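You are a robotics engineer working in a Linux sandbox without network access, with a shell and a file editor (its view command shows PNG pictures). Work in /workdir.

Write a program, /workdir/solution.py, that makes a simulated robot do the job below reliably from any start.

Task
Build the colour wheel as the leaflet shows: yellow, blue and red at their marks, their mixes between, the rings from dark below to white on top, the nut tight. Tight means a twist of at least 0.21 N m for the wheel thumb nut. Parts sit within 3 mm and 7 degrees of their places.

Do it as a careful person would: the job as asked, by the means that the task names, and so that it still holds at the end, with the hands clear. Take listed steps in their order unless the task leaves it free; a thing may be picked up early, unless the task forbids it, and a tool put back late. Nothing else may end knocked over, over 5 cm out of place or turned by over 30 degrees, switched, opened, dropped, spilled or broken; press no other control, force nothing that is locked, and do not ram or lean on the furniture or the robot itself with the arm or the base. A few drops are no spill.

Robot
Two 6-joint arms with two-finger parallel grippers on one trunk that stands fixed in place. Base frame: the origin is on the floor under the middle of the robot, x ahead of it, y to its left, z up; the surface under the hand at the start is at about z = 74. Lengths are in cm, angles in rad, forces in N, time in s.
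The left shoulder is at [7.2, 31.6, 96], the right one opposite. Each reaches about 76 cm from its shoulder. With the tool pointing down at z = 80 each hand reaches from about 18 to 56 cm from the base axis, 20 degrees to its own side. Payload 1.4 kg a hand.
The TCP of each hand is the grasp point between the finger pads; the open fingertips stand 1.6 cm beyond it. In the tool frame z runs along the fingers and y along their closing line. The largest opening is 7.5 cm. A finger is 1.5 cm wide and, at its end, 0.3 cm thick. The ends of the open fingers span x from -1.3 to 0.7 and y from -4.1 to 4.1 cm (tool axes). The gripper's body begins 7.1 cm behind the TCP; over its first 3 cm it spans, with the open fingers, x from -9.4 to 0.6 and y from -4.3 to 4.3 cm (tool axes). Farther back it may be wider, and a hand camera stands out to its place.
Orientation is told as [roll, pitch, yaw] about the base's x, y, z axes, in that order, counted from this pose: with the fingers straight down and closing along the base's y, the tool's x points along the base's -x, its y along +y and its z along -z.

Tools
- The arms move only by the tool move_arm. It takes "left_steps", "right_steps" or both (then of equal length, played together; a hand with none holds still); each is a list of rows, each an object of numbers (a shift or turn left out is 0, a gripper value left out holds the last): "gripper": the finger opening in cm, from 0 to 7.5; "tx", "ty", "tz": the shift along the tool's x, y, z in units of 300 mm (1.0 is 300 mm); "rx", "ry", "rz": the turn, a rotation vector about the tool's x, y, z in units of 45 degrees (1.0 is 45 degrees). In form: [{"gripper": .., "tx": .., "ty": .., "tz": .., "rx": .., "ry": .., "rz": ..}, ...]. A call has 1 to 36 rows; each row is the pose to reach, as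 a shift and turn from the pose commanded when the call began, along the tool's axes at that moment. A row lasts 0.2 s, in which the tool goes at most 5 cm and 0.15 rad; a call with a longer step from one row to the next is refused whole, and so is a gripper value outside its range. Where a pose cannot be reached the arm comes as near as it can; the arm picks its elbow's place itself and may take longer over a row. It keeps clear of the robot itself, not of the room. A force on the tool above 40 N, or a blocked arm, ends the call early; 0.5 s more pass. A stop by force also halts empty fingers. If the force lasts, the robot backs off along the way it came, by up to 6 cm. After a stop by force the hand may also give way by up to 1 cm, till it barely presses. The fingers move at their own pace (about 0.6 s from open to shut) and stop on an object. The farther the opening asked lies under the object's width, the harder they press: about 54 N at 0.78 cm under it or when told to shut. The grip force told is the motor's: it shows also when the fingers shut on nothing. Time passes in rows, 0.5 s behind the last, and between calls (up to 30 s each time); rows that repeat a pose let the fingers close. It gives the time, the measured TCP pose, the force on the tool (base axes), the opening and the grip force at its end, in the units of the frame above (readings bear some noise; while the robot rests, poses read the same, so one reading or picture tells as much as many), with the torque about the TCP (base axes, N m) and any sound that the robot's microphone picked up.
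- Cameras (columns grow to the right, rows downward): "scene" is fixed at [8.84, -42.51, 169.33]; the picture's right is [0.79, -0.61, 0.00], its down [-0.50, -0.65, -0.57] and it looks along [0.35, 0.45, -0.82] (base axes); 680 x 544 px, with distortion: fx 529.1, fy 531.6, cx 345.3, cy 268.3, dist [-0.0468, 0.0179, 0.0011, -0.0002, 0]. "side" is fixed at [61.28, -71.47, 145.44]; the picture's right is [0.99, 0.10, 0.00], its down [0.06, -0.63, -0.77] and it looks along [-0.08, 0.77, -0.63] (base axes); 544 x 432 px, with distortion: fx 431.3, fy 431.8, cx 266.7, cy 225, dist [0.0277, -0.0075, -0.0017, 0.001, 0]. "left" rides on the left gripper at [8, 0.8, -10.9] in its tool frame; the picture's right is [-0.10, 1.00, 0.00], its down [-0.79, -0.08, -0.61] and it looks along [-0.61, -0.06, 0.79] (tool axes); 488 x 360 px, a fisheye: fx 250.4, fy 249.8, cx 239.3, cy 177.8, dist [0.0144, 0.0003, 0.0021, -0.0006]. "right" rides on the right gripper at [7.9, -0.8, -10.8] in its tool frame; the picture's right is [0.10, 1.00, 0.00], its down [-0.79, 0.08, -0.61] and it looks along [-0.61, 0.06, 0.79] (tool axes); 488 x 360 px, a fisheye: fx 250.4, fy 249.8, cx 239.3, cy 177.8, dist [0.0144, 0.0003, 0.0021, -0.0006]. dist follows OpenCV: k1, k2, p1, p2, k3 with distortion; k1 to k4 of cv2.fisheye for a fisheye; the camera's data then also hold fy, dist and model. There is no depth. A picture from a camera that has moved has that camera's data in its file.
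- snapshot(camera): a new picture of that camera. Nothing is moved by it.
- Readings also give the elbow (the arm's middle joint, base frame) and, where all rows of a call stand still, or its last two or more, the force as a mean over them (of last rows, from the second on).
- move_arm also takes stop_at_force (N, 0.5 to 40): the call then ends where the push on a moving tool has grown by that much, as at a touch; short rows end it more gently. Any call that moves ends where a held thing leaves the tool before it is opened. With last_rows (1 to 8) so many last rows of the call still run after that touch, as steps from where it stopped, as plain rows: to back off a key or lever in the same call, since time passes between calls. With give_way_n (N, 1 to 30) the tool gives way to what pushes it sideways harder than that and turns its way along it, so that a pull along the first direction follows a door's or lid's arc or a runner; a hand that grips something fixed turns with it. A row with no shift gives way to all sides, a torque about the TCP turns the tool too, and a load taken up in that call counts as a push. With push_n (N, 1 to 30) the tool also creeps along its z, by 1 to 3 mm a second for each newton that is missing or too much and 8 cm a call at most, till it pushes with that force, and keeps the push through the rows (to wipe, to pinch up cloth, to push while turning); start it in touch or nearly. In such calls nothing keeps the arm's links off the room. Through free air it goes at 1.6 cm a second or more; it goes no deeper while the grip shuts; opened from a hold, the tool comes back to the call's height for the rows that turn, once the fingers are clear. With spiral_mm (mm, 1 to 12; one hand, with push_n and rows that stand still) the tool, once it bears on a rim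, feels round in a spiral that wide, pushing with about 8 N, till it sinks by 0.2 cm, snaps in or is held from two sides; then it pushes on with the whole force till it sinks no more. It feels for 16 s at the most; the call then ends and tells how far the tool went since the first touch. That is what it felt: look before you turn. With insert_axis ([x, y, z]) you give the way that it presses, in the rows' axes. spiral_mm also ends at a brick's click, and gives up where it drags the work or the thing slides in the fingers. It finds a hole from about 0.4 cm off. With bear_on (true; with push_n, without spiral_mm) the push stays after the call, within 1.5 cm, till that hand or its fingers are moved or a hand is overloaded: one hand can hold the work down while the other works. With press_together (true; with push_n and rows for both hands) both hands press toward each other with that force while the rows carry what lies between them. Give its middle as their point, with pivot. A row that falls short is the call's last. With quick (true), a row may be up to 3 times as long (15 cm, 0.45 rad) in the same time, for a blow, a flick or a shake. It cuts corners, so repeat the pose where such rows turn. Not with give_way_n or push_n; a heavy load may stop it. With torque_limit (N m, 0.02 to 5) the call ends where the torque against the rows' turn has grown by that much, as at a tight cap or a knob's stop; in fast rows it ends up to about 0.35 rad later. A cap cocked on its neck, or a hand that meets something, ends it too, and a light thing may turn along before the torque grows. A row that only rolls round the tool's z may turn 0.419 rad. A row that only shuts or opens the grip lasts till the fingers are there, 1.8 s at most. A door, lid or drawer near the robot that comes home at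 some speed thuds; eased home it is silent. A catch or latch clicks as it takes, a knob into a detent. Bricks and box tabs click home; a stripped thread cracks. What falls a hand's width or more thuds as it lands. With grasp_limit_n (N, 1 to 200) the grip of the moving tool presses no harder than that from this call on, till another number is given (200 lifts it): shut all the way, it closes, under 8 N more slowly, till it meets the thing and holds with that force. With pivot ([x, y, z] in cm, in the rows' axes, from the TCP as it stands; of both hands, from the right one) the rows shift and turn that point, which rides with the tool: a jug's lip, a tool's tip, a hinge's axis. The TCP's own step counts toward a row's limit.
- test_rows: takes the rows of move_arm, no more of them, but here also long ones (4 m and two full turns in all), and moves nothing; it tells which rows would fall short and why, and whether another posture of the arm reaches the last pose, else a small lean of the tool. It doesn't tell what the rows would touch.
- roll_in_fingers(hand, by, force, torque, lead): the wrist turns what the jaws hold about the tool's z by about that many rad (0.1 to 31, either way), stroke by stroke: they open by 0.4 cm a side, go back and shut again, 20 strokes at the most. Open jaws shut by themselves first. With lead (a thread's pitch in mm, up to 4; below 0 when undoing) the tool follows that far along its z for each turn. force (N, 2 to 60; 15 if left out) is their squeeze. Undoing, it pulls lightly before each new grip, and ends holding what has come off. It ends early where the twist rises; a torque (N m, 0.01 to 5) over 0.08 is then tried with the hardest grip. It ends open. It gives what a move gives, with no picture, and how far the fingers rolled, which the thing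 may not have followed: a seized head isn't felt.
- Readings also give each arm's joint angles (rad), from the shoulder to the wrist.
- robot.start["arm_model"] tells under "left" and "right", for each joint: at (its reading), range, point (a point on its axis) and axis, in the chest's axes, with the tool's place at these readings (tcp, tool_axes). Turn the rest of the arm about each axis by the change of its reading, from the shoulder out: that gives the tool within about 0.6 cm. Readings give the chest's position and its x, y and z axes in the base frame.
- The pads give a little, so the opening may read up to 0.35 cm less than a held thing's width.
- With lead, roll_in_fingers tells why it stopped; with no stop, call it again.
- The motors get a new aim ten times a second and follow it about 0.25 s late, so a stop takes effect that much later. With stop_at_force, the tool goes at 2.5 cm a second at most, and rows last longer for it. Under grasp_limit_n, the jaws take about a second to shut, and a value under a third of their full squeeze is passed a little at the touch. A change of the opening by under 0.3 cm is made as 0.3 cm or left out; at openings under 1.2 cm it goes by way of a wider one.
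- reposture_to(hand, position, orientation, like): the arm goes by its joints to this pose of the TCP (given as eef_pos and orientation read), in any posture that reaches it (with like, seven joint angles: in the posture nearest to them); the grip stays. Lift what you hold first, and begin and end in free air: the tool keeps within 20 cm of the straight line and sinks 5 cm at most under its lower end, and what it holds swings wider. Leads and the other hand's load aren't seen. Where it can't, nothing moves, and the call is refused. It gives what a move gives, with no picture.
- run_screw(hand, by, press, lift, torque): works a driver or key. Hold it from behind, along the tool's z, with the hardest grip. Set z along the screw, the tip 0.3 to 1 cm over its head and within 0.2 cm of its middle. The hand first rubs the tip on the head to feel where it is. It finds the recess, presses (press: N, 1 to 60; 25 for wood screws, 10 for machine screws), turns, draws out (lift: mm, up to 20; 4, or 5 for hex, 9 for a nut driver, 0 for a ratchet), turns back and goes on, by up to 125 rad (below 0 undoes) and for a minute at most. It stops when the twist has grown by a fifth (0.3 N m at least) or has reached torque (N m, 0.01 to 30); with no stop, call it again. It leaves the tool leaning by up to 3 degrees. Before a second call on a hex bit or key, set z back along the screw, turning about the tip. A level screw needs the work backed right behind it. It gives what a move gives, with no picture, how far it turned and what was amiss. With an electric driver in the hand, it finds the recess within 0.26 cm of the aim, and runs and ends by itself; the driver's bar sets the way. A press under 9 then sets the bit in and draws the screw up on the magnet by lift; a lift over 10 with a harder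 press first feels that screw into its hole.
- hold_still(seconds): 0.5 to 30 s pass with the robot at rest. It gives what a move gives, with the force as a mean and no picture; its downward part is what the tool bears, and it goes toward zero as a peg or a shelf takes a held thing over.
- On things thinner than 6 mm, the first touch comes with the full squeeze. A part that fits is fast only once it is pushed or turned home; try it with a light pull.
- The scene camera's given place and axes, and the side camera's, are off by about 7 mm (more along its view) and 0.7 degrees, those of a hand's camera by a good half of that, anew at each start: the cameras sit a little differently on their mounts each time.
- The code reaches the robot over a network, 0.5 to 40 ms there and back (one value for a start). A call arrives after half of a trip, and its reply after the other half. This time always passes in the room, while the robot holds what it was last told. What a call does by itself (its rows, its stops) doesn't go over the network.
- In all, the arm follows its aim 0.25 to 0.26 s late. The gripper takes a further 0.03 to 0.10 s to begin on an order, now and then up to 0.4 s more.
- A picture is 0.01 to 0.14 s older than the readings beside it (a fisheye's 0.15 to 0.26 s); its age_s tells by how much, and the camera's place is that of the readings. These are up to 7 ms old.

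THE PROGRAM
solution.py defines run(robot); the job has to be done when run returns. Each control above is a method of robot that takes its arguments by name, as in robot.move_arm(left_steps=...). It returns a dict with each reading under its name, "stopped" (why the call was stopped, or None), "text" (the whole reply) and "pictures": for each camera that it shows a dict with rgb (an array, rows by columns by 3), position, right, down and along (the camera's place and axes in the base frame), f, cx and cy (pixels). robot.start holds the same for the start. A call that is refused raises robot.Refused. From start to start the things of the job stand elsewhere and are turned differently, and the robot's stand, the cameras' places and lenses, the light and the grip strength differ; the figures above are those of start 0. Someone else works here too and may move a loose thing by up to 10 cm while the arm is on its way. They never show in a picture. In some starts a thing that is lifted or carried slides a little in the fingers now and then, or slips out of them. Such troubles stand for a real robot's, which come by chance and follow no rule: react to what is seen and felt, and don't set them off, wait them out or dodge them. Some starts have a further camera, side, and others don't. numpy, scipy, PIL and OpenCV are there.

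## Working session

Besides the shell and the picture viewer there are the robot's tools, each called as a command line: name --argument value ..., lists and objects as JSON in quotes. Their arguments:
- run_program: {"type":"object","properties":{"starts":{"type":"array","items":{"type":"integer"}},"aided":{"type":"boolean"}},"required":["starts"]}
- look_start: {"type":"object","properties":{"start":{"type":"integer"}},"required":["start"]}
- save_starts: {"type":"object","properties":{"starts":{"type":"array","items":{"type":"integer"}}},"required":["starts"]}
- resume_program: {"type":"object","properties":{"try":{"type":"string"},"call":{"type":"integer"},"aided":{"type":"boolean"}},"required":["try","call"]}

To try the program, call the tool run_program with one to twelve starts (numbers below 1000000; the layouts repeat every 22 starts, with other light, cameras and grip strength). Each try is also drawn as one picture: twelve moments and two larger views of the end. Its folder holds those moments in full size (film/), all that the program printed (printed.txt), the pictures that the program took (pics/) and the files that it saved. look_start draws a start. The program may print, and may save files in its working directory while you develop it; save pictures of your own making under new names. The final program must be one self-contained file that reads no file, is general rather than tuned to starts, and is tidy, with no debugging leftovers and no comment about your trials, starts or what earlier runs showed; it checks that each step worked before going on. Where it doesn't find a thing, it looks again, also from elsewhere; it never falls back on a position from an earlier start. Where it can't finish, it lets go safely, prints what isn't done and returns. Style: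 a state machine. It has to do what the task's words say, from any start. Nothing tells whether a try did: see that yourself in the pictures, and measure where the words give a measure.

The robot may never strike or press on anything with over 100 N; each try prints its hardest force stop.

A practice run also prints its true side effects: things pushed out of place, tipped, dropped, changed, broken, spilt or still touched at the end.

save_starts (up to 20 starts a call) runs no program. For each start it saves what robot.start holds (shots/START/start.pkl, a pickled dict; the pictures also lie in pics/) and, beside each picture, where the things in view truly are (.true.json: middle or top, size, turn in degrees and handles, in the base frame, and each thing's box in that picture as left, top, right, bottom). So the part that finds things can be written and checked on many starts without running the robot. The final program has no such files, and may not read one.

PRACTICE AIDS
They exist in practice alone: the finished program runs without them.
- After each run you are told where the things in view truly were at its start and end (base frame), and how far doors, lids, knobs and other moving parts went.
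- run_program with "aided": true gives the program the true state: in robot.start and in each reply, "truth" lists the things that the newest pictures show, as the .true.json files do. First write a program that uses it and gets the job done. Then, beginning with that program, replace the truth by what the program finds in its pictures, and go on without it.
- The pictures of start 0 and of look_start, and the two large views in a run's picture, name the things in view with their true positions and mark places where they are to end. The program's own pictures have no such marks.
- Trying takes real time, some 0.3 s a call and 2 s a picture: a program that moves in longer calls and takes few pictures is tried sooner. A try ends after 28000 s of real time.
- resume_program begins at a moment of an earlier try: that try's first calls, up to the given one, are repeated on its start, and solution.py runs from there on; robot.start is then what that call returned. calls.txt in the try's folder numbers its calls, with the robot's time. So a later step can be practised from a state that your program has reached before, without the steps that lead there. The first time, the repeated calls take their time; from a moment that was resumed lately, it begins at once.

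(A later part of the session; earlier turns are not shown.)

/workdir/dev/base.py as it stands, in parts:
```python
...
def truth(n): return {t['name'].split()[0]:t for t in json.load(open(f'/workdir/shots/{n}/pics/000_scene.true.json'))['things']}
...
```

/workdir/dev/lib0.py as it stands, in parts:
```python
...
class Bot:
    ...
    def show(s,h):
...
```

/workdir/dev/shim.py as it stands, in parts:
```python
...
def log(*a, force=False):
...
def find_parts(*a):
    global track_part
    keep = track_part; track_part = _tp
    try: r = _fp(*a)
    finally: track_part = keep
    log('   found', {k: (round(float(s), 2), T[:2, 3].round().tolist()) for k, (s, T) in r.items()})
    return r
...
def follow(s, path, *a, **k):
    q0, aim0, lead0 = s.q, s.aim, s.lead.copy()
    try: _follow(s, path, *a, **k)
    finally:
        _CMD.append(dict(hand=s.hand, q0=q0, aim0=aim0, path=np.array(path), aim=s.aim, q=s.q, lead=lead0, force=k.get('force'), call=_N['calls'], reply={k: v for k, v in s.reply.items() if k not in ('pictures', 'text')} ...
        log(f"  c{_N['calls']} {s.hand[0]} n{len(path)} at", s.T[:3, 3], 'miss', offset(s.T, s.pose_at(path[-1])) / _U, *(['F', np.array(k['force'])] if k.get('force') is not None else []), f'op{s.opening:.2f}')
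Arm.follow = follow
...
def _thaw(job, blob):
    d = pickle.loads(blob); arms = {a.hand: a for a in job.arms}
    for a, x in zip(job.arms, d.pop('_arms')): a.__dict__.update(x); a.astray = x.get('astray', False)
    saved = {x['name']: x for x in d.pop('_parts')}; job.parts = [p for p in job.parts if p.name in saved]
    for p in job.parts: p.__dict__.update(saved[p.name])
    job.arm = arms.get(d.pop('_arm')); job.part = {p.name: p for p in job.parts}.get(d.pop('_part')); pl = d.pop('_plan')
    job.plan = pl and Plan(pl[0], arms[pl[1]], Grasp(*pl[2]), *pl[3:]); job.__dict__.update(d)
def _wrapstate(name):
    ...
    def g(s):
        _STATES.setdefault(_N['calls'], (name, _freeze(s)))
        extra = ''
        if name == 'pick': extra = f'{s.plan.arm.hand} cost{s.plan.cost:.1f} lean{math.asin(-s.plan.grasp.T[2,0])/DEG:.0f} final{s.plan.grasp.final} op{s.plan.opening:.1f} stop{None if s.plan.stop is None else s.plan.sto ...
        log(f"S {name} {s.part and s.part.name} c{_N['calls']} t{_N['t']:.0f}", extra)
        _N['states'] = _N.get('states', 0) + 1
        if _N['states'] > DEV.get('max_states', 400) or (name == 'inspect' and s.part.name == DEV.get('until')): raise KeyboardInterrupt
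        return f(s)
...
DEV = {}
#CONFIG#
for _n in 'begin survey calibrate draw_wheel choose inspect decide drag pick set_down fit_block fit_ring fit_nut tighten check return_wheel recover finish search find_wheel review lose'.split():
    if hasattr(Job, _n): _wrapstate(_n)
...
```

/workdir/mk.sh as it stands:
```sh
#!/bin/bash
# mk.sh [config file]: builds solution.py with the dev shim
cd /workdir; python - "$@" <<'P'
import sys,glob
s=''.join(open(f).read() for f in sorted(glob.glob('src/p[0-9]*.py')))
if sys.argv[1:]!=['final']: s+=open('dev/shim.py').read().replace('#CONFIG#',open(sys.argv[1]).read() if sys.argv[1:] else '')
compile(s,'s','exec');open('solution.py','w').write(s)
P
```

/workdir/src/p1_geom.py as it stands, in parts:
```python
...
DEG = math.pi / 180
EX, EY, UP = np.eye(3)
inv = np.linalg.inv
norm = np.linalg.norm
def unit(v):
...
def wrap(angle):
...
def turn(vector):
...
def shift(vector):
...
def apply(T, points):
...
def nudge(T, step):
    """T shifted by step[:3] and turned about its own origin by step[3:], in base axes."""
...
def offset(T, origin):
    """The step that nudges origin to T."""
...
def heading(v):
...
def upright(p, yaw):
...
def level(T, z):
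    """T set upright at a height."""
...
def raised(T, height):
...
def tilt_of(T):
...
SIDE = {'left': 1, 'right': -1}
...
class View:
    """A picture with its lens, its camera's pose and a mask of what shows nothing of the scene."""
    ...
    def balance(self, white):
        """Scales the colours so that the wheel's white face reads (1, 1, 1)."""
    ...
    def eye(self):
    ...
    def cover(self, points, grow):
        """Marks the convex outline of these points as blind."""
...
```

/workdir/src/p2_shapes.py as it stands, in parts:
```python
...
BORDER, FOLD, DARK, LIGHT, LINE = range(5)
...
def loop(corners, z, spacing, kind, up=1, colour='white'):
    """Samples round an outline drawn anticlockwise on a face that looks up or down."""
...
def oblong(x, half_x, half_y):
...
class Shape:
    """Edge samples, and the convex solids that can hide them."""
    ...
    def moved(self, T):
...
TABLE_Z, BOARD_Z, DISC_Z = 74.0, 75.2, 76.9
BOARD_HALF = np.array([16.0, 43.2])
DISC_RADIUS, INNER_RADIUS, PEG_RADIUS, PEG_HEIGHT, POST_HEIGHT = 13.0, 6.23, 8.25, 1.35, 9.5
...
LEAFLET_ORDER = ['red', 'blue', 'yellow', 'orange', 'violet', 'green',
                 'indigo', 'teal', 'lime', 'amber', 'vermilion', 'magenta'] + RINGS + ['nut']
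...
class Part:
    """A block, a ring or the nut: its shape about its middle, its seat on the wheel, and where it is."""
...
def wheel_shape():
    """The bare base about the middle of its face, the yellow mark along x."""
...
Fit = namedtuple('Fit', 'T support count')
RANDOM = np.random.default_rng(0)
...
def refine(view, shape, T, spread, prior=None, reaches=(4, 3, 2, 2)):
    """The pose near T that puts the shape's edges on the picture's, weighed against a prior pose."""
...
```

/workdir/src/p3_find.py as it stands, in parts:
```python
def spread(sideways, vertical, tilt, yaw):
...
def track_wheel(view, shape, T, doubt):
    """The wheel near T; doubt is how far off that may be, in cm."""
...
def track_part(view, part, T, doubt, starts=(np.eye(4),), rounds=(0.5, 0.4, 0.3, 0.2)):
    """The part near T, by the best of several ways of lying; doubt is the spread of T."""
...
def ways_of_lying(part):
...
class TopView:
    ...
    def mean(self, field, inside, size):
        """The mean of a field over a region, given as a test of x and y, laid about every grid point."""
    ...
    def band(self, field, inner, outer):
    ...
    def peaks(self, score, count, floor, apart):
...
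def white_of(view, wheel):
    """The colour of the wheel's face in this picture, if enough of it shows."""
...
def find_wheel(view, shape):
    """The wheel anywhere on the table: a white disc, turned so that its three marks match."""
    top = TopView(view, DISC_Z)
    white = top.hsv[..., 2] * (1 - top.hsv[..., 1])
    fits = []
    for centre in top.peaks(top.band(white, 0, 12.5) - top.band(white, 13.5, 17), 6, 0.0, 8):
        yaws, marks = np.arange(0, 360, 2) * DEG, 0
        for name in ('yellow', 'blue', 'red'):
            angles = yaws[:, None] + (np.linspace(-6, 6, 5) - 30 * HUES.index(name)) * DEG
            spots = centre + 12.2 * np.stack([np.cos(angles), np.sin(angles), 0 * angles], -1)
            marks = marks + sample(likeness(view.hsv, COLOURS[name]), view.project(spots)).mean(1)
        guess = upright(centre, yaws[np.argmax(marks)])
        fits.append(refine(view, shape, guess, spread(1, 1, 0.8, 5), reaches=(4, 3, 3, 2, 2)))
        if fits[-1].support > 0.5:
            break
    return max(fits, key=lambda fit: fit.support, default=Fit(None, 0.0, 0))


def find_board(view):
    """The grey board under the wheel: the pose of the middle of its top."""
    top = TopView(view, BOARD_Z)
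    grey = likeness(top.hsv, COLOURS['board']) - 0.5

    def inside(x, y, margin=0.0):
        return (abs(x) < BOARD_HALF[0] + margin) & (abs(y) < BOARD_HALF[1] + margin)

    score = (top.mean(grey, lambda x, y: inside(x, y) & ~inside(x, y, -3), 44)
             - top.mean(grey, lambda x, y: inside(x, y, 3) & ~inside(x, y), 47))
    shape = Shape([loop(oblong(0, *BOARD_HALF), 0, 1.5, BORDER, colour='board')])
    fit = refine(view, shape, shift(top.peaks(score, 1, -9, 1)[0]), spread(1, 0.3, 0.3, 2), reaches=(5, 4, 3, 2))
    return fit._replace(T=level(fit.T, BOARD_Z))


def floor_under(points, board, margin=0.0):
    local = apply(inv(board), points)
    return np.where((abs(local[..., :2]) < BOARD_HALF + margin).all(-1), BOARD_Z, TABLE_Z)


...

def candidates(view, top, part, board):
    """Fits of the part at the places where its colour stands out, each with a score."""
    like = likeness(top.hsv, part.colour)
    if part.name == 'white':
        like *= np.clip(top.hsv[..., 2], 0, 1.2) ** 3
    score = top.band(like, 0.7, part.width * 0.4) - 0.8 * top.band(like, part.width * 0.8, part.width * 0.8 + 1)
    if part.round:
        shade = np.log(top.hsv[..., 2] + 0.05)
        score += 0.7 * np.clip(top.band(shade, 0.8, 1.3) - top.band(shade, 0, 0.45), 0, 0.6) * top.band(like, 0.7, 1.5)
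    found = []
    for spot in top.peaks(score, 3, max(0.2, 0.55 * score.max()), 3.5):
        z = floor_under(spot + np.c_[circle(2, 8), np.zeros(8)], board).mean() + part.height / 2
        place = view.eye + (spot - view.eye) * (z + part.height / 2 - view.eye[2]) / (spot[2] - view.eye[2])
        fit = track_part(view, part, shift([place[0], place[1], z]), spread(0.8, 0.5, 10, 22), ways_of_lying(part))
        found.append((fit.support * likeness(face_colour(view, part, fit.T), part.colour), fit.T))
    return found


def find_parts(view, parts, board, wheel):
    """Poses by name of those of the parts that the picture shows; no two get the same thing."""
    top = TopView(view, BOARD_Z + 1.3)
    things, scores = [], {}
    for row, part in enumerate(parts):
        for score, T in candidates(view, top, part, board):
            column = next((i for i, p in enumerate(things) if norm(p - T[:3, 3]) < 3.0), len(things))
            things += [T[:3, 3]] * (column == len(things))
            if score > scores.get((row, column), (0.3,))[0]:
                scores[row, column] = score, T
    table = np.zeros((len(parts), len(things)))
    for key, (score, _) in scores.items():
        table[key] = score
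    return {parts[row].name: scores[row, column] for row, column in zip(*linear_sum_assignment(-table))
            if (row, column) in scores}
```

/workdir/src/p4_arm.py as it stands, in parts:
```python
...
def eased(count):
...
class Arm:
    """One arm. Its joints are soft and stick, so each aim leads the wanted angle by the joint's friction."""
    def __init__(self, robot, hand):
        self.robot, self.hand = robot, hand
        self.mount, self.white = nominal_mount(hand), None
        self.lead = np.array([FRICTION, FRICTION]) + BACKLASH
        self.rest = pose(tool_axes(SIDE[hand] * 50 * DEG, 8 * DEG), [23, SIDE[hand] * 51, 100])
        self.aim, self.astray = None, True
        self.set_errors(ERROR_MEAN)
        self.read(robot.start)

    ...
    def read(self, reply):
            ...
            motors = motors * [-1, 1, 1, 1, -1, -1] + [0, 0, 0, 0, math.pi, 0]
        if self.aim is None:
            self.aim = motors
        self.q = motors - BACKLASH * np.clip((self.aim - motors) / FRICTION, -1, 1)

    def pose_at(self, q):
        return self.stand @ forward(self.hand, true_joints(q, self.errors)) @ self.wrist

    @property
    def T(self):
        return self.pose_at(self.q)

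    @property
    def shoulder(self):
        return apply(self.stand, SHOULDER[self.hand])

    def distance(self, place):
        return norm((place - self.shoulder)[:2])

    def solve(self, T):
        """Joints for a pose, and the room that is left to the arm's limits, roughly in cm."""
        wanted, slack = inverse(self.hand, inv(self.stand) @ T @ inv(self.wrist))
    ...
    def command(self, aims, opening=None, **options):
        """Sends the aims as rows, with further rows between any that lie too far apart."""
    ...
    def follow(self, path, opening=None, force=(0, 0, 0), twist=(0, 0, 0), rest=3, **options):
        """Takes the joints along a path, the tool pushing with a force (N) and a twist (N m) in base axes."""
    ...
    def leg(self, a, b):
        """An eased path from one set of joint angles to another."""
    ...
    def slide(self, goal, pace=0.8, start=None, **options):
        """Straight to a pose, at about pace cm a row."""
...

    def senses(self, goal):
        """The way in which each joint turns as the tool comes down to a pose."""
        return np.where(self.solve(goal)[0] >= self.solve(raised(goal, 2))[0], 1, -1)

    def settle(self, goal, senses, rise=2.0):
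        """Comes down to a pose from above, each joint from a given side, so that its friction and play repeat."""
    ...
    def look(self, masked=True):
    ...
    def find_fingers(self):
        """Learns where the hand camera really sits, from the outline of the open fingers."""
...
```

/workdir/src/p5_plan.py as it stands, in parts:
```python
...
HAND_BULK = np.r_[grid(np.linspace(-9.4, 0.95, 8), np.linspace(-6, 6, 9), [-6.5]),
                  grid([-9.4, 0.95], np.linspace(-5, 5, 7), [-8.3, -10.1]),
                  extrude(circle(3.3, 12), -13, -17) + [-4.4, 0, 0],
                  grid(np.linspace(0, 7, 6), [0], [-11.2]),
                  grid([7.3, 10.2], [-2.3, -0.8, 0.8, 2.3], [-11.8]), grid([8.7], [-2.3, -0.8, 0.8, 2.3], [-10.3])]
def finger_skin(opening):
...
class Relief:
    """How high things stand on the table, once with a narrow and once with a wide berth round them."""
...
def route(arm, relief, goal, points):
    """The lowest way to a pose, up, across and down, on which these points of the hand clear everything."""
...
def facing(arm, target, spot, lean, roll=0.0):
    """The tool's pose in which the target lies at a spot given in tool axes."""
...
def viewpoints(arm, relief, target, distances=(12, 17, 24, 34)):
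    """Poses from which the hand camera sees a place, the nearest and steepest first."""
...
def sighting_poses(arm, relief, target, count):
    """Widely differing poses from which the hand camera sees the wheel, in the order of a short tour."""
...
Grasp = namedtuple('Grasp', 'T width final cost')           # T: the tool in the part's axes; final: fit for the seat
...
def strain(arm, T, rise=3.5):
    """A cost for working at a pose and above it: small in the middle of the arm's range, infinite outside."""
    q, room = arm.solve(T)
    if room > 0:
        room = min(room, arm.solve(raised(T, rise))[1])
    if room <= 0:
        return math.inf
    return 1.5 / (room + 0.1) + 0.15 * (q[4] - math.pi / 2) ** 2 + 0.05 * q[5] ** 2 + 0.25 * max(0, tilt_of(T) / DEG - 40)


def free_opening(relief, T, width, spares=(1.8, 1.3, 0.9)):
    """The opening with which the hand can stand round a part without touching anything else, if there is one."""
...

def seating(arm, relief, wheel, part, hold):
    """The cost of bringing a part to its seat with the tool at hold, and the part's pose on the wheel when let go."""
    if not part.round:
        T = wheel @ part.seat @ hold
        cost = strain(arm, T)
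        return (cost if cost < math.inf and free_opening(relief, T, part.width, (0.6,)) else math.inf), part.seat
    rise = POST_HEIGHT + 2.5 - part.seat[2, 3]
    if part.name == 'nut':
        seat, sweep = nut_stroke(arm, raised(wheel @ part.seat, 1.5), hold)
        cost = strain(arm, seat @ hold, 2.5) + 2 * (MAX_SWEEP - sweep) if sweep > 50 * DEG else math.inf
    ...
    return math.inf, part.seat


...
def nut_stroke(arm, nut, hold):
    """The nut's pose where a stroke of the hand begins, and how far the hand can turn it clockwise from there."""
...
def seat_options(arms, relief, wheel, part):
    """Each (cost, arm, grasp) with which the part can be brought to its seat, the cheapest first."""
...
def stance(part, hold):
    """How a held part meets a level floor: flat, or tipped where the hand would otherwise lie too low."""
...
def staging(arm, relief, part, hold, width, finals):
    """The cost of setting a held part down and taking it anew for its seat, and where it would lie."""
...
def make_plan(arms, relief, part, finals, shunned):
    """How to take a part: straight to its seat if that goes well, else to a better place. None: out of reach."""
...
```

```bash
cd /workdir; cat > src/p6_job.py <<'E'


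# ---------------------------------------------------------------------------- the job

WORK_DISTANCE = 38.5    # how far before the shoulders the wheel has to stand for all of it to be in reach
LOOKOUTS = [(42, 8), (62, 12), (62, 42), (40, 42), (45, 64)]    # places to search from above, mirrored for each arm
PATIENCE = 14           # attempts at one step
GENTLE = 15             # N: a squeeze that doesn't shoot a block out by its slanted sides
NUT_OPENING = 4.7
NUT_TWIST = 0.33        # N m over the reading for a nut that runs free; 0.21 is asked for


class WheelLost(Exception):
    """The wheel isn't where it was last seen."""


class Job:
    """The state machine: each state is a method that returns the next state."""

    def __init__(self, robot):
        self.robot = robot
        self.arms = [Arm(robot, hand) for hand in SIDE]
        self.parts = [Part(name) for name in LEAFLET_ORDER]
        self.bare_wheel = wheel_shape()
        self.wheel = self.home = self.board = self.scene = None
        self.arm = self.part = self.plan = None
        self.hold = self.nut_hold = None    # the tool in the axes of the part it carries, and of the nut it turns
        self.shunned, self.free_twists = [], []
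        self.attempts = self.misses = 0
        self.lost, self.reviewed = True, False

    def run(self, state):
        while state is not None and self.attempts < 2 * PATIENCE:
            try:
                state = state()
            except WheelLost:
                self.lost, state = True, self.recover
            except (Interrupted, self.robot.Refused):
                self.attempts, state = self.attempts + 1, self.recover
        missing = [part.name for part in self.parts if not part.fitted]
        if missing:
            print('Not done: these parts are not fitted:', ', '.join(missing))
        if self.displaced() > 4:
            print('Not done: the wheel is not back in its place.')

    # What is known, and how to get about in it.

    def relief(self, without=None):
        return Relief(self.board, self.wheel,
                      [part for part in self.parts if part is not without and (part.fitted or part.T is not None)])

    def built(self):
        return sum((part.body.moved(part.seat) for part in self.parts if part.fitted), self.bare_wheel)

    def displaced(self):
        return 0.0 if self.home is None else norm((self.wheel - self.home)[:2, 3])

    def work_place(self):
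        return np.array([np.mean([arm.shoulder[0] for arm in self.arms]) + WORK_DISTANCE, *self.wheel[1:3, 3]])

    def held(self):
        return self.arm.T @ inv(self.hold)

    def height_over(self, seat):
        return apply(inv(seat), self.held()[:3, 3])[2]

    def on_stud(self, wheel, T):
        """Whether the part in hand is the nut, and at this pose has begun to run down its thread."""
        miss = (inv(wheel) @ T - self.part.seat)[:3, 3]
        return self.part.name == 'nut' and norm(miss[:2]) < 0.5 and abs(miss[2]) < 1.3

    def park(self):
        if self.arm is not None and norm((self.arm.T - self.arm.rest)[:3, 3]) > 3:
            self.travel(self.arm, self.arm.rest, 7.5 if self.hold is None else None)

    def travel(self, arm, goal, opening=None):
        """Moves one arm, and what it holds, through free air; the other arm makes room first."""
        if arm is not self.arm:
            self.park()
        self.arm = arm
        points = np.r_[finger_skin(arm.opening), finger_skin(opening or 0), HAND_BULK]
        if self.hold is not None:
            points = np.r_[points, apply(inv(self.hold), self.part.body.edges['point'])]
        arm.travel(route(arm, self.relief(None if self.hold is None else self.part), goal, points), opening)

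    # Looking.

    def overview(self):
        """The fixed camera's picture, with the arms out of its way."""
        self.park()
        view = View(self.robot.snapshot(camera='scene')['pictures']['scene'])
        if self.scene is not None:
            view.T = self.scene[0]
            view.balance(self.scene[1])
        return view

    def lookouts(self):
        """Pictures of the whole table: first the fixed camera's, then the hands' from one place after another."""
        yield self.overview()
        for arm in self.arms if self.hold is None else [self.arm]:
            for x, y in LOOKOUTS:
                place = np.array([x, SIDE[arm.hand] * y, TABLE_Z]) + RANDOM.uniform(-3, 3, 3) * [1, 1, 0]
                goal = next(viewpoints(arm, self.relief(), place, (25, 32)), None)
                if goal is not None:
                    self.travel(arm, goal, 7.5 if self.hold is None else None)
                    yield arm.look()

    def look_at(self, place, distances, variant=0):
        """A hand camera's picture of a place; each variant is taken from elsewhere."""
        relief = self.relief()
        arms = sorted(self.arms, key=lambda arm: arm.distance(place) - 5 * (arm is self.arm))
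        views = [(arm, goal) for arm in arms for goal in viewpoints(arm, relief, place, distances)]
        if not views:
            return self.overview()
        self.travel(*views[variant * 7 % len(views)], 7.5)
        return self.arm.look()

    def sight_wheel(self, view, doubt):
        """The wheel's pose as this picture has it."""
        fit = track_wheel(view, self.built(), self.wheel, doubt)
        if fit.support < 0.4:
            fit = track_wheel(view, self.built(), self.wheel, doubt + 1.2)
        if fit.support < 0.4:
            raise WheelLost
        self.wheel = level(fit.T, DISC_Z)
        return fit.T

    def sight_part(self, view, part, doubt, starts=(np.eye(4),)):
        """Updates where a loose part lies; False if the picture doesn't show it there."""
        fit = track_part(view, part, part.T, doubt, starts)
        if fit.support < 0.5:
            return False
        part.T = fit.T
        floor = floor_under(apply(fit.T, part.corners), self.board, self.wheel)
        if tilt_of(fit.T) < 8 * DEG and abs(fit.T[2, 3] - part.height / 2 - floor.max()) < 0.5:
            part.T = level(fit.T, fit.T[2, 3])
        return True

    def sight_held(self, view):
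        """Updates how the part sits in the fingers; False if the picture doesn't show it there."""
        camera, view.T = view.T, self.arm.mount
        fit = Fit(inv(self.hold), 0.0, 0)
        for doubt in ([0.2, 0.08, 0.2, 1 * DEG, 4 * DEG, 1 * DEG], [0.7, 0.15, 0.7, 4 * DEG, 15 * DEG, 4 * DEG]):
            if fit.support < 0.65:
                fit = max(fit, track_part(view, self.part, inv(self.hold), np.array(doubt), rounds=(0.3, 0.2, 0.15)),
                          key=lambda fit: fit.support)
        view.cover(apply(fit.T, self.part.corners), 4)
        view.T = camera
        if fit.support > 0.45:
            self.hold = inv(fit.T)
        return fit.support > 0.45

    def sight_seat(self, seat):
        """Looks at the held part and the wheel together; gives the seat's pose, or None if the part doesn't show."""
        view = self.arm.look()
        return self.sight_wheel(view, 0.3) @ seat if self.sight_held(view) else None

    def seated(self, wheel, part):
        miss = offset(inv(wheel) @ part.T, part.seat)
        return norm(miss[:2]) < 0.3 and abs(miss[2]) < 0.35 and (part.round or abs(miss[5]) < 7 * DEG)

    # Handling.

    def approach(self, arm, grasp, opening):
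        """Brings the open fingers down round the part, correcting by sight; False if it has gone or is in the way."""
        part, planned = self.part, self.part.T
        self.travel(arm, raised(planned @ grasp, 3.8), opening)
        if not self.sight_part(arm.look(), part, spread(0.4, 0.4, 4, 5)) or norm((part.T - planned)[:2, 3]) > 1.3:
            return False
        goal = part.T @ grasp
        arm.settle(goal, arm.senses(goal), 2.6)
        miss = offset(goal, arm.T)
        if norm(miss[:3]) > 0.35:
            arm.settle(nudge(goal, np.clip(miss, -0.6, 0.6)), arm.senses(goal), 2.6)
        if norm(offset(goal, arm.T)[:3]) > 0.9:
            self.shunned.append(goal)
            arm.slide(raised(arm.T, 4))
            return False
        return True

    def release(self, opening):
        """Eases off, then opens the fingers."""
        self.arm.follow([self.arm.q])
        if self.hold is not None:
            self.part.T, self.hold = self.held(), None
        self.arm.grip(opening)

    def let_go(self, spare, rise):
        self.release(self.arm.opening + spare)
        self.arm.slide(raised(self.arm.T, rise))

    def thread(self, seat, hover, entry, sweep=0.0):
        """Lines the held part up over its peg or post and lets it down to entry, turning it by sweep if it's the nut.

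        The seat is given in the wheel's axes, and the heights are counted from it. Gives the seat as it was seen
        once the part has gone on, else None.
        """
        arm = self.arm
        aimed = self.wheel @ raised(seat, hover) @ self.hold
        self.travel(arm, raised(aimed, 2.5))
        senses = arm.senses(aimed)
        for _ in range(8):
            arm.settle(aimed, senses)
            seen = self.sight_seat(seat)
            if seen is None:
                break
            miss = offset(seen @ shift(UP * hover) @ self.hold, arm.T)
            aimed = nudge(aimed, miss)
            if arm.solve(aimed)[1] < -0.7:
                break
            if norm(miss[:3]) > 0.6 or norm(miss[3:]) > 3 * DEG:
                continue
            arm.settle(raised(aimed, entry - hover), senses)
            if sweep:
                arm.swing(raised(seen, entry), self.hold, -sweep, force=-3 * UP)
            elif self.height_over(seen) > entry + 0.12:
                arm.follow([arm.q] * 2, force=-4 * UP)
            if self.height_over(seen) < entry + 0.12:
                return seen
            arm.slide(raised(arm.T, 2))
            if sweep:
                arm.swing(raised(seen, 2) @ turn(-UP * sweep), self.hold, sweep)
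        return None

    def move_wheel(self, place):
        """Grips the post, or the rings on it, takes some of the weight and slides the wheel to a place."""
        rings = sum(part.fitted for part in self.parts if part.round)
        load = 3 + sum(part.fitted for part in self.parts) / 6
        height, way = 1.6 * min(rings, 4) + 3.2 * (rings < 4) + 0.8, (place - self.wheel[:3, 3]) * [1, 1, 0]
        middle = self.wheel[:3, 3] + UP * height
        arm = min(self.arms, key=lambda arm: max(arm.distance(middle), arm.distance(place)))
        self.travel(arm, raised(facing(arm, middle, [-0.3, 0, 0.4], 40), 6), 7.5)
        grip = facing(arm, apply(self.sight_wheel(arm.look(), 0.5), UP * height), [-0.3, 0, 0.4], 40)
        arm.slide(grip)
        arm.grip(0)
        goal, force = shift(way) @ grip, unit(way) * 7 + load * UP
        try:
            for _ in range(4 if arm.opening > 0.5 else 0):
                arm.slide(goal, force=force, rest=1)
                miss = offset(goal, arm.T)[:3] * [1, 1, 0]
                if norm(miss) < 1.0:
                    break
                force = force + np.clip(2.5 * miss, -3, 3)
            arm.follow([arm.q] * 3)
        finally:
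            self.wheel = shift(offset(arm.T, grip)[:3] * [1, 1, 0]) @ self.wheel
        arm.grip(7.5)
        arm.slide(raised(arm.T, 8))
        self.sight_wheel(arm.look(), 1.0)

    # States: getting ready.

    def begin(self):
        """Takes both arms out of the fixed camera's way."""
        for arm in self.arms:
            arm.travel(arm.leg(arm.q, arm.solve(arm.rest)[0]), 7.5)
        return self.choose

    def choose(self):
        """Takes up what is due next; every step comes back here, whether it has worked or not."""
        part = next((part for part in self.parts if not part.fitted), None)
        if part is not self.part:
            self.part, self.shunned, self.attempts, self.misses = part, [], 0, 0
        self.attempts += 1
        if self.attempts > PATIENCE:
            return self.withdraw if self.hold is None else self.set_down
        if self.lost:
            return self.locate_wheel
        if self.hold is not None:
            return self.carry
        if part is None:
            return self.review if not self.reviewed else self.return_wheel if self.displaced() > 2 else self.withdraw
        if part.T is None:
            return self.survey
        if not all(arm.calibrated for arm in self.arms):
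            return self.calibrate
        if norm(self.wheel[:3, 3] - self.work_place()) > (6 if part.round else 1.8) and self.attempts < 8:
            return self.draw_wheel
        return self.inspect

    def locate_wheel(self):
        """Looks for the wheel. Its first sighting also sets the fixed camera's tilt and colours, and finds the board."""
        shape = self.built()
        for view in self.lookouts():
            fit = find_wheel(view, shape)
            if fit.support < 0.4:
                continue
            if self.scene is None and not view.fisheye:
                white = white_of(view, fit.T)
                view.balance(white)
                fit = refine(view, shape, fit.T, spread(1, 1, 0.8, 5), level(fit.T, DISC_Z))
                view.T = level(fit.T, DISC_Z) @ inv(fit.T) @ view.T
                self.scene = view.T, white
            self.wheel, self.lost = level(fit.T, DISC_Z), False
            self.board = find_board(view, self.wheel) if self.board is None else self.board
            break
        return self.choose

    def survey(self):
        """Looks over the table for the loose parts, until the one that is due has turned up."""
        loose = [part for part in self.parts if not part.fitted]
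        for view in self.lookouts():
            if view.fisheye or self.misses < 4:
                for part in self.parts:
                    if part.fitted:
                        view.cover(apply(self.wheel @ part.seat, part.corners), 1)
                found = find_parts(view, loose, self.board, self.wheel)
                for part in loose:
                    if part.name in found and (part.T is None or norm((found[part.name] - part.T)[:3, 3]) > 1.5):
                        part.T = found[part.name]
            if self.part.T is not None:
                break
        return self.choose

    def calibrate(self):
        """Learns an arm's errors from pictures of the wheel, which must not have moved meanwhile."""
        arm = next(arm for arm in self.arms if not arm.calibrated)
        sightings, mounted = [], False
        for goal in sighting_poses(arm, self.relief(), self.wheel[:3, 3], 11):
            self.travel(arm, goal)
            mounted = mounted or arm.find_fingers()
            view = arm.look()
            fit = track_wheel(view, self.bare_wheel, self.wheel, 1.2 if len(sightings) < 3 else 0.5)
            if fit.support > 0.45 and mounted:
                arm.white = white_of(view, fit.T) if arm.white is None else arm.white
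                sightings.append((arm.q, self.wheel @ inv(fit.T) @ arm.T))
                arm.calibrate(sightings)
        fit = refine(self.overview(), self.bare_wheel, self.wheel, spread(0.5, 0.1, 0.3, 3))
        self.lost = self.scene is not None and (fit.support < 0.4 or norm((fit.T - self.wheel)[:2, 3]) > 0.3)
        if not self.lost and len(sightings) >= 9 - self.attempts // 2:
            arm.calibrated, self.attempts = True, 0
        return self.choose

    def draw_wheel(self):
        """Slides the wheel near enough for all of its pegs to be in reach."""
        self.home = self.wheel if self.home is None else self.home
        self.move_wheel(self.work_place())
        return self.choose

    # States: one part's way to its seat.

    def inspect(self):
        """Looks at the part and its neighbours from close by."""
        part = self.part
        view = self.look_at(part.T[:3, 3], (12, 17, 24, 34), self.misses)
        for other in self.parts:
            if not other.fitted and other.T is not None and 0 < norm((other.T - part.T)[:3, 3]) < 10:
                self.sight_part(view, other, spread(0.7, 0.5, 10, 20), ways_of_lying(other))
        if not self.sight_part(view, part, spread(0.8, 0.5, 10, 22), ways_of_lying(part)):
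            self.misses += 1
            part.T = None
            return self.choose
        if norm((self.wheel @ part.seat - part.T)[:2, 3]) < 1.2:
            return self.verdict(view) or self.decide
        return self.decide

    def verdict(self, view):
        """The next state if the part just sighted is on its peg or post, else None."""
        wheel = self.sight_wheel(view, 0.3)
        if self.part.name == 'nut':
            return self.take_nut if self.on_stud(wheel, self.part.T) else None
        self.part.fitted = self.seated(wheel, self.part)
        return self.choose if self.part.fitted else None

    def decide(self):
        """Plans how to take the part."""
        part, relief = self.part, self.relief(self.part)
        corners = apply(part.T, part.corners)
        sunk = (floor_under(corners, self.board, self.wheel, -1.0) - corners[:, 2]).max()
        part.T = raised(part.T, np.clip(sunk, -0.3, 0.7))
        self.plan = make_plan(self.arms, relief, part, seat_options(self.arms, relief, self.wheel, part), self.shunned)
        if self.plan is None:
            self.misses += 1
            return self.choose
        return self.pick

    def pick(self):
        """Takes the part and lifts it."""
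        part, (_, arm, grasp, opening, _) = self.part, self.plan
        if not self.approach(arm, grasp.T, opening):
            return self.choose
        slip = offset(inv(arm.T) @ part.T, inv(grasp.T)) * [1, 0, 1, 0, 1, 0]
        arm.grip(0, 200 if grasp.final or part.round else GENTLE)
        self.hold = inv(nudge(inv(grasp.T), slip))
        if abs(arm.opening - grasp.width + 0.15) > (0.45 if grasp.final or part.round else 1.8):
            self.shunned.append(arm.T)
            self.release(opening)
            arm.slide(raised(arm.T, 4))
            return self.choose
        arm.slide(raised(arm.T, 3))
        self.sight_held(arm.look())
        return self.carry

    def carry(self):
        """Sends the held part to its seat, if it can be brought there the way it sits in the fingers."""
        if self.arm.opening < 1.5:
            self.hold = self.part.T = None
            return self.choose
        relief = self.relief(self.part)
        if not self.plan.direct or seating(self.arm, relief, self.wheel, self.part, self.hold, -0.6)[0] == math.inf:
            return self.set_down
        return self.fit_nut if self.part.name == 'nut' else self.fit_ring if self.part.round else self.fit_block

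    def set_down(self):
        """Puts the part down where it can be taken anew, or else back where it lay."""
        arm, part, relief = self.arm, self.part, self.relief(self.part)
        stop = staging(arm, relief, part, self.hold, arm.opening, seat_options(self.arms, relief, self.wheel, part))[1]
        lying = part.T if stop is None else stop @ stance(part, self.hold)
        self.travel(arm, raised(lying, 3) @ self.hold)
        self.sight_held(arm.look())
        arm.slide(raised(lying, -0.3) @ self.hold, pace=0.5, force=-1.5 * UP)
        self.let_go(1.5, 3.5)
        part.T = lying if stop is None else level(part.T, stop[2, 3])
        return self.choose

    def fit_block(self):
        """Puts the block on its peg and presses it down."""
        seat = self.thread(self.part.seat, 2.2, 0.85)
        if seat is None:
            return self.regrasp
        self.arm.slide(raised(self.arm.T, -0.2 - self.height_over(seat)), pace=0.4, force=-2 * UP)
        self.let_go(0.7, 3.5)
        return self.check

    def fit_ring(self):
        """Threads the ring on the post, and lets it down as far as the hand can go."""
        arm, part = self.arm, self.part
        lowest = seating(arm, self.relief(part), self.wheel, part, self.hold, -0.6)[1]
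        top = level(lowest, POST_HEIGHT + part.height / 2)
        seat = self.thread(top, 0.7, -0.6)
        if seat is None:
            return self.regrasp
        arm.slide(raised(arm.T, lowest[2, 3] - top[2, 3] - self.height_over(seat)), pace=0.5)
        self.let_go(1.5, 3)
        part.T = self.wheel @ part.seat
        return self.check

    def fit_nut(self):
        """Sets the nut on the stud and starts it with a first turn."""
        start, sweep = nut_stroke(self.arm, raised(self.wheel, POST_HEIGHT + self.part.height / 2), self.hold)
        if self.thread(inv(self.wheel) @ start, 0.7, -0.4, sweep) is None:
            return self.regrasp
        self.let_go(1.5, 3)
        return self.check

    def regrasp(self):
        """Gives up on the way the part is held."""
        self.shunned.append(self.part.T @ self.hold)
        self.plan = self.plan._replace(direct=False)
        return self.choose

    def check(self):
        """Makes sure by sight that the part has gone to its place."""
        view = self.arm.look()
        return self.sight_part(view, self.part, spread(0.3, 0.5, 4, 4)) and self.verdict(view) or self.choose

    # States: the nut.

    def take_nut(self):
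        """Brings the open hand down round the nut on its stud."""
        options = seat_options(self.arms, self.relief(self.part), self.wheel, self.part)
        if not options:
            return self.choose
        _, arm, grasp = options[0]
        self.nut_hold, self.part.T = grasp.T, nut_stroke(arm, self.part.T, grasp.T)[0]
        return self.run_nut if self.approach(arm, grasp.T, NUT_OPENING) else self.choose

    def run_nut(self):
        """Runs the nut down, stroke by stroke, until it binds."""
        arm, nut, hold, heights = self.arm, self.part, self.nut_hold, []
        while len(heights) < 10 or heights[-1] < heights[-10] - 0.1:
            heights.append(nut.T[2, 3])
            start, sweep = nut_stroke(arm, nut.T, hold)
            back = wrap(heading(start[:3, 0]) - heading((arm.T @ inv(hold))[:3, 0]))
            arm.swing(start @ turn(-UP * back), hold, back)
            arm.grip(0)
            if abs(arm.opening - nut.width + 0.1) > 0.5:
                break
            try:
                arm.swing(start, hold, -sweep, force=-UP, torque_limit=0.2)
            except Interrupted as stop:
                if 'torque' not in str(stop):
                    raise
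                return self.tighten
            self.free_twists.append(arm.twist)
            self.release(NUT_OPENING)
            nut.T = start @ turn(-UP * sweep)
            if not self.sight_part(arm.look(), nut, spread(0.3, 0.3, 2, 1)):
                break
        return self.recover

    def tighten(self):
        """Turns the nut on in small steps until it resists with the wanted twist, and checks that it is down."""
        arm, nut, hold = self.arm, self.part, self.nut_hold
        start, twists = arm.T, [0.0]
        while min(twists[-2:]) < NUT_TWIST and len(twists) < 30:
            about = shift(nut.T[:3, 3])
            q, room = arm.solve(about @ turn(-UP * 0.025 * len(twists)) @ inv(about) @ start)
            if room < 0.5:
                break
            arm.follow([q], rest=2)
            twists.append(arm.twist - np.median(self.free_twists or [0.1]))
        self.release(NUT_OPENING)
        nut.T = upright(nut.T[:3, 3], heading((arm.T @ inv(hold))[:3, 0]))
        view = arm.look()
        if not self.sight_part(view, nut, spread(0.3, 0.3, 2, 1)):
            return self.recover
        if min(twists[-2:]) < NUT_TWIST and self.attempts < PATIENCE:
            self.attempts += 1
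            return self.run_nut
        nut.fitted = min(twists[-2:]) >= NUT_TWIST and self.seated(self.sight_wheel(view, 0.3), nut)
        arm.slide(raised(arm.T, 4))
        return self.choose

    # States: finishing, and trouble.

    def review(self):
        """Looks the blocks over once more; one that doesn't show in its seat is taken up again."""
        doubtful = [part for part in self.parts if not part.round]
        for variant in range(3):
            view = self.look_at(self.wheel[:3, 3], (19, 24), variant)
            wheel = self.sight_wheel(view, 0.5)
            for part in list(doubtful):
                part.T = wheel @ part.seat
                if self.sight_part(view, part, spread(0.15, 0.15, 1, 2)) and self.seated(wheel, part):
                    doubtful.remove(part)
            if not doubtful:
                break
        for part in doubtful:
            part.T, part.fitted = self.wheel @ part.seat, False
        self.reviewed = True
        return self.choose

    def return_wheel(self):
        """Slides the wheel back to where it stood."""
        self.move_wheel(self.home[:3, 3])
        return self.choose

    def recover(self):
        """After a move that ended early: frees the hand, and finds out whether it still has its part."""
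        arm = self.arm
        if arm is None:
            return self.begin
        if self.hold is not None:
            arm.command([arm.aim] * 4)
            if arm.opening < 1.5:
                self.hold = self.part.T = None
        if self.hold is None or self.on_stud(self.wheel, self.held()):
            self.release(arm.opening + 1.5)
        arm.slide(raised(arm.T, 4))
        if self.hold is not None:
            self.sight_held(arm.look())
        return self.choose

    def withdraw(self):
        """Takes the hands clear."""
        self.park()


def run(robot):
    job = Job(robot)
    job.run(job.begin)
E
python - <<'P'
import re
s=open('/workdir/src/p4_arm.py').read()
s=s.replace("self.aim, self.astray = None, True\n","self.aim, self.astray, self.calibrated = None, True, False\n")
s=s.replace('''    def senses(self, goal):''','''    def swing(self, centre, hold, angle, **options):
        """Turns the tool about the z axis of a pose; hold is the tool in that pose's axes."""
        shares = eased(math.ceil(abs(angle) / (5.5 * DEG)) + 2)
        self.follow([self.solve(centre @ turn(UP * angle * share) @ hold)[0] for share in shares], **options)

    def senses(self, goal):''')
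s=s.replace('''    def distance(self, place):''','''    @property
    def twist(self):
        """The torque on the tool about the vertical."""
        return self.reply[self.hand + '_torque'][2]

    def distance(self, place):''')
open('/workdir/src/p4_arm.py','w').write(s)
P
cat runs/006_start0/log.txt | grep wheel | head -30 | cut -c1-100; for n in 1 2 3 4 5; do grep '#.* wheel' runs/006_start$n/log.txt | head -22 | awk '{printf "%s ", $3}' | sed 's/\/[0-9]*//g'; echo; done
```

```text
cat: runs/006_start0/log.txt: No such file or directory
grep: runs/006_start1/log.txt: No such file or directory
grep: runs/006_start2/log.txt: No such file or directory
grep: runs/006_start3/log.txt: No such file or directory
grep: runs/006_start4/log.txt: No such file or directory
grep: runs/006_start5/log.txt: No such file or directory
```

View /workdir/shots/14/pics/000_scene.png

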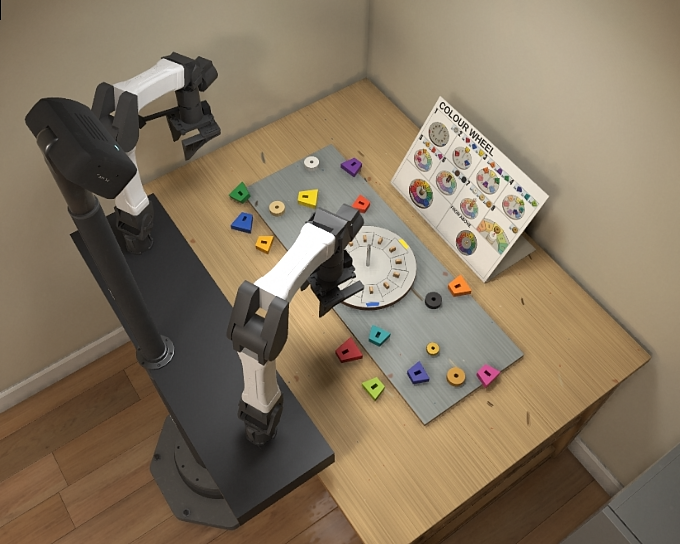

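```bash
cd /workdir; python - <<'P'
def sub(f,*pairs):
    s=open(f).read()
    for a,b in pairs:
        assert s.count(a)==1,(f,a,s.count(a))
        s=s.replace(a,b)
    open(f,'w').write(s)
sub('src/p3_find.py',
("    for centre in top.peaks(top.band(white, 0, 12.5) - top.band(white, 13.5, 17), 6, 0.0, 8):",
 "    face = (top.band(white, 2.5, 6) + top.band(white, 11, 12.8)) / 2\n    for centre in top.peaks(face - top.band(white, 13.5, 17), 6, 0.0, 8):"),
('''def find_board(view):
    """The grey board under the wheel: the pose of the middle of its top."""''','''def find_board(view, wheel):
    """The grey board under the wheel: the pose of the middle of its top."""'''),
("""    shape = Shape([loop(oblong(0, *BOARD_HALF), 0, 1.5, BORDER, colour='board')])
""","""    score -= 0.03 * norm(top.points - wheel[:3, 3], axis=2)
    shape = Shape([loop(oblong(0, *BOARD_HALF), 0, 1.5, BORDER, colour='board')])
"""),
("    return fit._replace(T=level(fit.T, BOARD_Z))","    return level(fit.T, BOARD_Z)"),
('''def floor_under(points, board, margin=0.0):
    local = apply(inv(board), points)
    return np.where((abs(local[..., :2]) < BOARD_HALF + margin).all(-1), BOARD_Z, TABLE_Z)''',
'''def floor_under(points, board, wheel, margin=0.0):
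    on_board = (abs(apply(inv(board), points)[:, :2]) < BOARD_HALF + margin).all(1)
    on_wheel = norm(points[:, :2] - wheel[:2, 3], axis=1) < DISC_RADIUS + margin
    return np.where(on_wheel, DISC_Z, np.where(on_board, BOARD_Z, TABLE_Z))'''),
("def candidates(view, top, part, board):","def candidates(view, top, part, board, wheel):"),
("np.zeros(8)], board).mean()","np.zeros(8)], board, wheel).mean()"),
("in candidates(view, top, part, board):","in candidates(view, top, part, board, wheel):"),
("{parts[row].name: scores[row, column] for","{parts[row].name: scores[row, column][1] for"),
)
sub('src/p5_plan.py',
('''def seating(arm, relief, wheel, part, hold):
    """The cost of bringing a part to its seat with the tool at hold, and the part's pose on the wheel when let go."""
    if not part.round:
        T = wheel @ part.seat @ hold
        cost = strain(arm, T)
        return (cost if cost < math.inf and free_opening(relief, T, part.width, (0.6,)) else math.inf), part.seat
''','''def seating(arm, relief, wheel, part, hold, play=0.0):
    """The cost of bringing a part to its seat with the tool at hold, and the part's pose on the wheel when let go.

    A block may be let go as much as play above its seat.
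    """
    if not part.round:
        T = wheel @ part.seat @ hold
        cost = strain(arm, T)
        free = cost < math.inf and free_opening(relief, raised(T, play), part.width, (0.6,))
        return cost if free else math.inf, part.seat
'''),
("    return 1.5 / (room + 0.1) + 0.15 * (q[4] - math.pi / 2) ** 2 + 0.05 * q[5] ** 2 + 0.25 * max(0, tilt_of(T) / DEG - 40)",
 "    flatness = max(0, tilt_of(T) / DEG - 40)\n    return 1.5 / (room + 0.1) + 0.15 * (q[4] - math.pi / 2) ** 2 + 0.05 * q[5] ** 2 + 0.25 * flatness"),
)
sub('src/p6_job.py',
("self.part, self.hold, -0.6)[0]","self.part, self.hold, 0.5)[0]"),
("self.wheel, part, self.hold, -0.6)[1]","self.wheel, part, self.hold)[1]"),
("""        rings = sum(part.fitted for part in self.parts if part.round)
        load = 3 + sum(part.fitted for part in self.parts) / 6
        height, way = 1.6 * min(rings, 4) + 3.2 * (rings < 4) + 0.8, (place - self.wheel[:3, 3]) * [1, 1, 0]
        middle = self.wheel[:3, 3] + UP * height
""","""        fitted = [part for part in self.parts if part.fitted]
        height, load = 4.0 if sum(part.round for part in fitted) < 2 else 5.6, 3 + len(fitted) / 6
        middle, way = self.wheel[:3, 3] + UP * height, (place - self.wheel[:3, 3]) * [1, 1, 0]
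"""),
("""                for part in loose:
                    if part.name in found and (part.T is None or norm((found[part.name] - part.T)[:3, 3]) > 1.5):
                        part.T = found[part.name]
""","""                for part in loose:
                    T = found.get(part.name, part.T)
                    if part.T is None or (not view.fisheye and norm((T - part.T)[:3, 3]) > 1.5):
                        part.T = T
"""),
)
sub('dev/shim.py',
("{k: (round(float(s), 2), T[:2, 3].round().tolist()) for k, (s, T) in r.items()}","{k: T[:2, 3].round().tolist() for k, T in r.items()}"),
("a.astray = x.get('astray', False)","a.astray = x.get('astray', False); a.calibrated = x.get('calibrated', True)"),
("Grasp(*pl[2]), *pl[3:]); job.__dict__.update(d)","(Grasp(*pl[2]) if len(pl[2]) == 4 else Grasp(pl[2][0], 4, True, 0)), pl[3], pl[4] if isinstance(pl[4], bool) else pl[4] is None); job.lost = False; job.__dict__.update(d)"),
("lean{math.asin(-s.plan.grasp.T[2,0])/DEG:.0f} final{s.plan.grasp.final} op{s.plan.opening:.1f} stop{None if s.plan.stop is None else s.plan.stop[:2,3]}","lean{math.acos(-s.plan.grasp.T[2,2])/DEG:.0f} final{s.plan.grasp.final} op{s.plan.opening:.1f} direct{s.plan.direct}"),
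("""log(f"S {name} {s.part and s.part.name} c{_N['calls']} t{_N['t']:.0f}", extra)""","""log(f"S {name} {s.part and s.part.name} c{_N['calls']} t{_N['t']:.0f} a{s.attempts}", extra, force=True)"""),
("'begin survey calibrate draw_wheel choose inspect decide drag pick set_down fit_block fit_ring fit_nut tighten check return_wheel recover finish search find_wheel review lose'","'begin locate_wheel survey calibrate draw_wheel choose inspect decide pick carry set_down regrasp fit_block fit_ring fit_nut take_nut run_nut tighten check review return_wheel recover withdraw'"),
("DEV.get('max_states', 400)","DEV.get('max_states', 900)"),
("*(['F', np.array(k['force'])] if k.get('force') is not None else []), f'op{s.opening:.2f}')","*(['F', np.array(k['force'])] if k.get('force') is not None else []), f'op{s.opening:.2f} tw{s.twist:.2f}')"),
)
P
cat > dev/t30.py <<'E'
# scene finder on saved starts
exec(open('/workdir/dev/base.py').read())
WS=wheel_shape();P=[Part(k) for k in LEAFLET_ORDER];L=pickle.load(open('/workdir/dev/lay.pkl','rb'))
for n in map(int,sys.argv[1:]):
    st=pickle.load(open(f'/workdir/shots/{n}/start.pkl','rb'));v=View(st['pictures']['scene']);t=time.time();tr=truth(n)
    fit=find_wheel(v,WS);v.balance(white_of(v,fit.T));f=refine(v,WS,fit.T,spread(1,1,.8,5),level(fit.T,DISC_Z));W=level(f.T,DISC_Z);v.T=W@inv(f.T)@v.T
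    B=find_board(v,W);found=find_parts(v,P,B,W);key=[k for k in tr['wheel'] if k in('middle','top','position')][0]
    d=np.array(tr['wheel'][key][:2])-W[:2,3];out=[]
    for p in P:
        ref=np.array(tr[p.name][key][:2]) if p.name in tr else L[n][2][p.name][:2,3] if n in L else None
        if p.name not in found: out.append(p.name+'?')
        elif ref is None or norm(found[p.name][:2,3]+d-ref)>1.2: out.append(f'{p.name}{found[p.name][:2,3]+d}')
    print(n,f'sup{fit.support:.2f} {time.time()-t:.0f}s d',d,'board',(B-W)[:2,3],f'{heading(B[:3,0])/DEG:.1f}',*out,flush=True)
E
(python dev/t30.py 0 2 4 6 8 10 12 14 16 18 > /tmp/a.txt 2>&1 &  python dev/t30.py 1 3 5 7 9 11 13 15 17 19 > /tmp/b.txt 2>&1; wait); cat /tmp/a.txt /tmp/b.txt
```

```text
Traceback (most recent call last):
  File "/workdir/dev/t30.py", line 7, in <module>
    B=find_board(v,W);found=find_parts(v,P,B,W);key=[k for k in tr['wheel'] if k in('middle','top','position')][0]
                                                    ~~~~~~~~~~~~~~~~~~~~~~~~~~~~~~~~~~~~~~~~~~~~~~~~~~~~~~~~~~~^^^
IndexError: list index out of range
Traceback (most recent call last):
  File "/workdir/dev/t30.py", line 7, in <module>
    B=find_board(v,W);found=find_parts(v,P,B,W);key=[k for k in tr['wheel'] if k in('middle','top','position')][0]
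                                                    ~~~~~~~~~~~~~~~~~~~~~~~~~~~~~~~~~~~~~~~~~~~~~~~~~~~~~~~~~~~^^^
IndexError: list index out of range
```

```bash
cd /workdir; python -c "
exec(open('/workdir/dev/base.py').read())
t=truth(0);print(t['wheel']);print(t['red'])"
```

```text
{'name': 'wheel base', 'centre': [54.0, 16.0, 80.8], 'size': [26.0, 26.0, 11.2], 'yaw': -90.0, 'tilt': 0, 'foot_top_z': [75.2, 86.4], 'box': [282, 195, 399, 290]}
{'name': 'red colour block', 'centre': [49.7, -1.9, 76.1], 'size': [6.0, 5.3, 1.8], 'yaw': 168.0, 'tilt': 0, 'foot_top_z': [75.2, 77.0], 'box': [364, 289, 395, 321]}
```

```bash
cd /workdir; sed -i "s/key=\[k for k in tr\['wheel'\].*$/key='centre'/" dev/t30.py; (python dev/t30.py 0 2 4 6 8 10 12 14 16 18 > /tmp/a.txt 2>&1 &  python dev/t30.py 1 3 5 7 9 11 13 15 17 19 > /tmp/b.txt 2>&1; wait); cat /tmp/a.txt /tmp/b.txt
```

```text
0 sup0.84 5s d [ 1.15 -0.51] board [ 1.39 -0.06] 0.0 indigo?
2 sup0.80 5s d [-1.02  0.1 ] board [ 1.46 -0.13] 0.2 indigo?
4 sup0.73 5s d [ 0.72 -1.74] board [ 1.48 -0.25] -0.1
6 sup0.82 5s d [ 1.01 -0.57] board [ 1.59 -0.24] 0.3
8 sup0.82 5s d [-0.31  0.33] board [1.58 0.16] 0.1
10 sup0.78 5s d [-0.38 -0.84] board [ 1.46 -0.19] -0.3 nut?
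12 sup0.75 5s d [-0.24  0.  ] board [ 1.56 -0.31] -0.5
14 sup0.11 6s d [-2.81  2.98] board [-3.18  3.81] 0.0 red[ 30.59 -17.69] blue[29.57 31.52] yellow[48.31 27.61] orange[ 64.79 -19.39] violet[65.73 30.01] green[33.88 40.43] indigo[ 40.79 -32.67] teal[ 39.   -18.98] lime[ 30.49 -29.29] amber[30.44 22.02] vermilion[59.58 17.  ] magenta[ 54.78 -42.28] black[ 56.87 -18.86] umber? ochre[ 48.08 -38.51] sand[39.35 29.56] white[56.5  37.98] nut[ 48.05 -29.5 ]
16 sup0.66 4s d [-1.34 -0.87] board [ 1.5  -0.24] -0.5
18 sup0.84 4s d [-0.91 -1.94] board [ 1.39 -0.09] 0.3 indigo?
1 sup0.70 5s d [ 1.34 -1.67] board [ 1.56 -0.31] -0.2
3 sup0.69 5s d [ 0.27 -1.53] board [ 1.54 -0.3 ] -0.2
5 sup0.76 4s d [ 0.01 -0.6 ] board [ 1.5  -0.28] -0.4
7 sup0.82 4s d [-0.2  -1.67] board [ 1.46 -0.29] -0.5
9 sup0.83 4s d [-0.8  -0.79] board [ 1.45 -0.22] 0.1
11 sup0.86 4s d [-0.73 -0.47] board [ 1.55 -0.22] -0.2 nut?
13 sup0.72 5s d [ 1.53 -1.43] board [ 1.49 -0.4 ] 0.4
15 sup0.77 4s d [-0.26 -0.1 ] board [ 1.42 -0.21] -1.0 red? amber[41.45 40.49]
17 sup0.76 5s d [ 0.82 -1.11] board [ 1.61 -0.26] 0.4
19 sup0.78 4s d [-0.15  0.4 ] board [ 1.49 -0.13] 0.2
```

```bash
cd /workdir; cat > dev/c7.py <<'E'
def _setup(job):
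    for p in job.parts: p.fitted|=p.name=='white'
DEV.update(resume=('011_start1',469),state='choose',setup=_setup,max_states=60)
E
./mk.sh dev/c7.py
```

```text
(no output)
```

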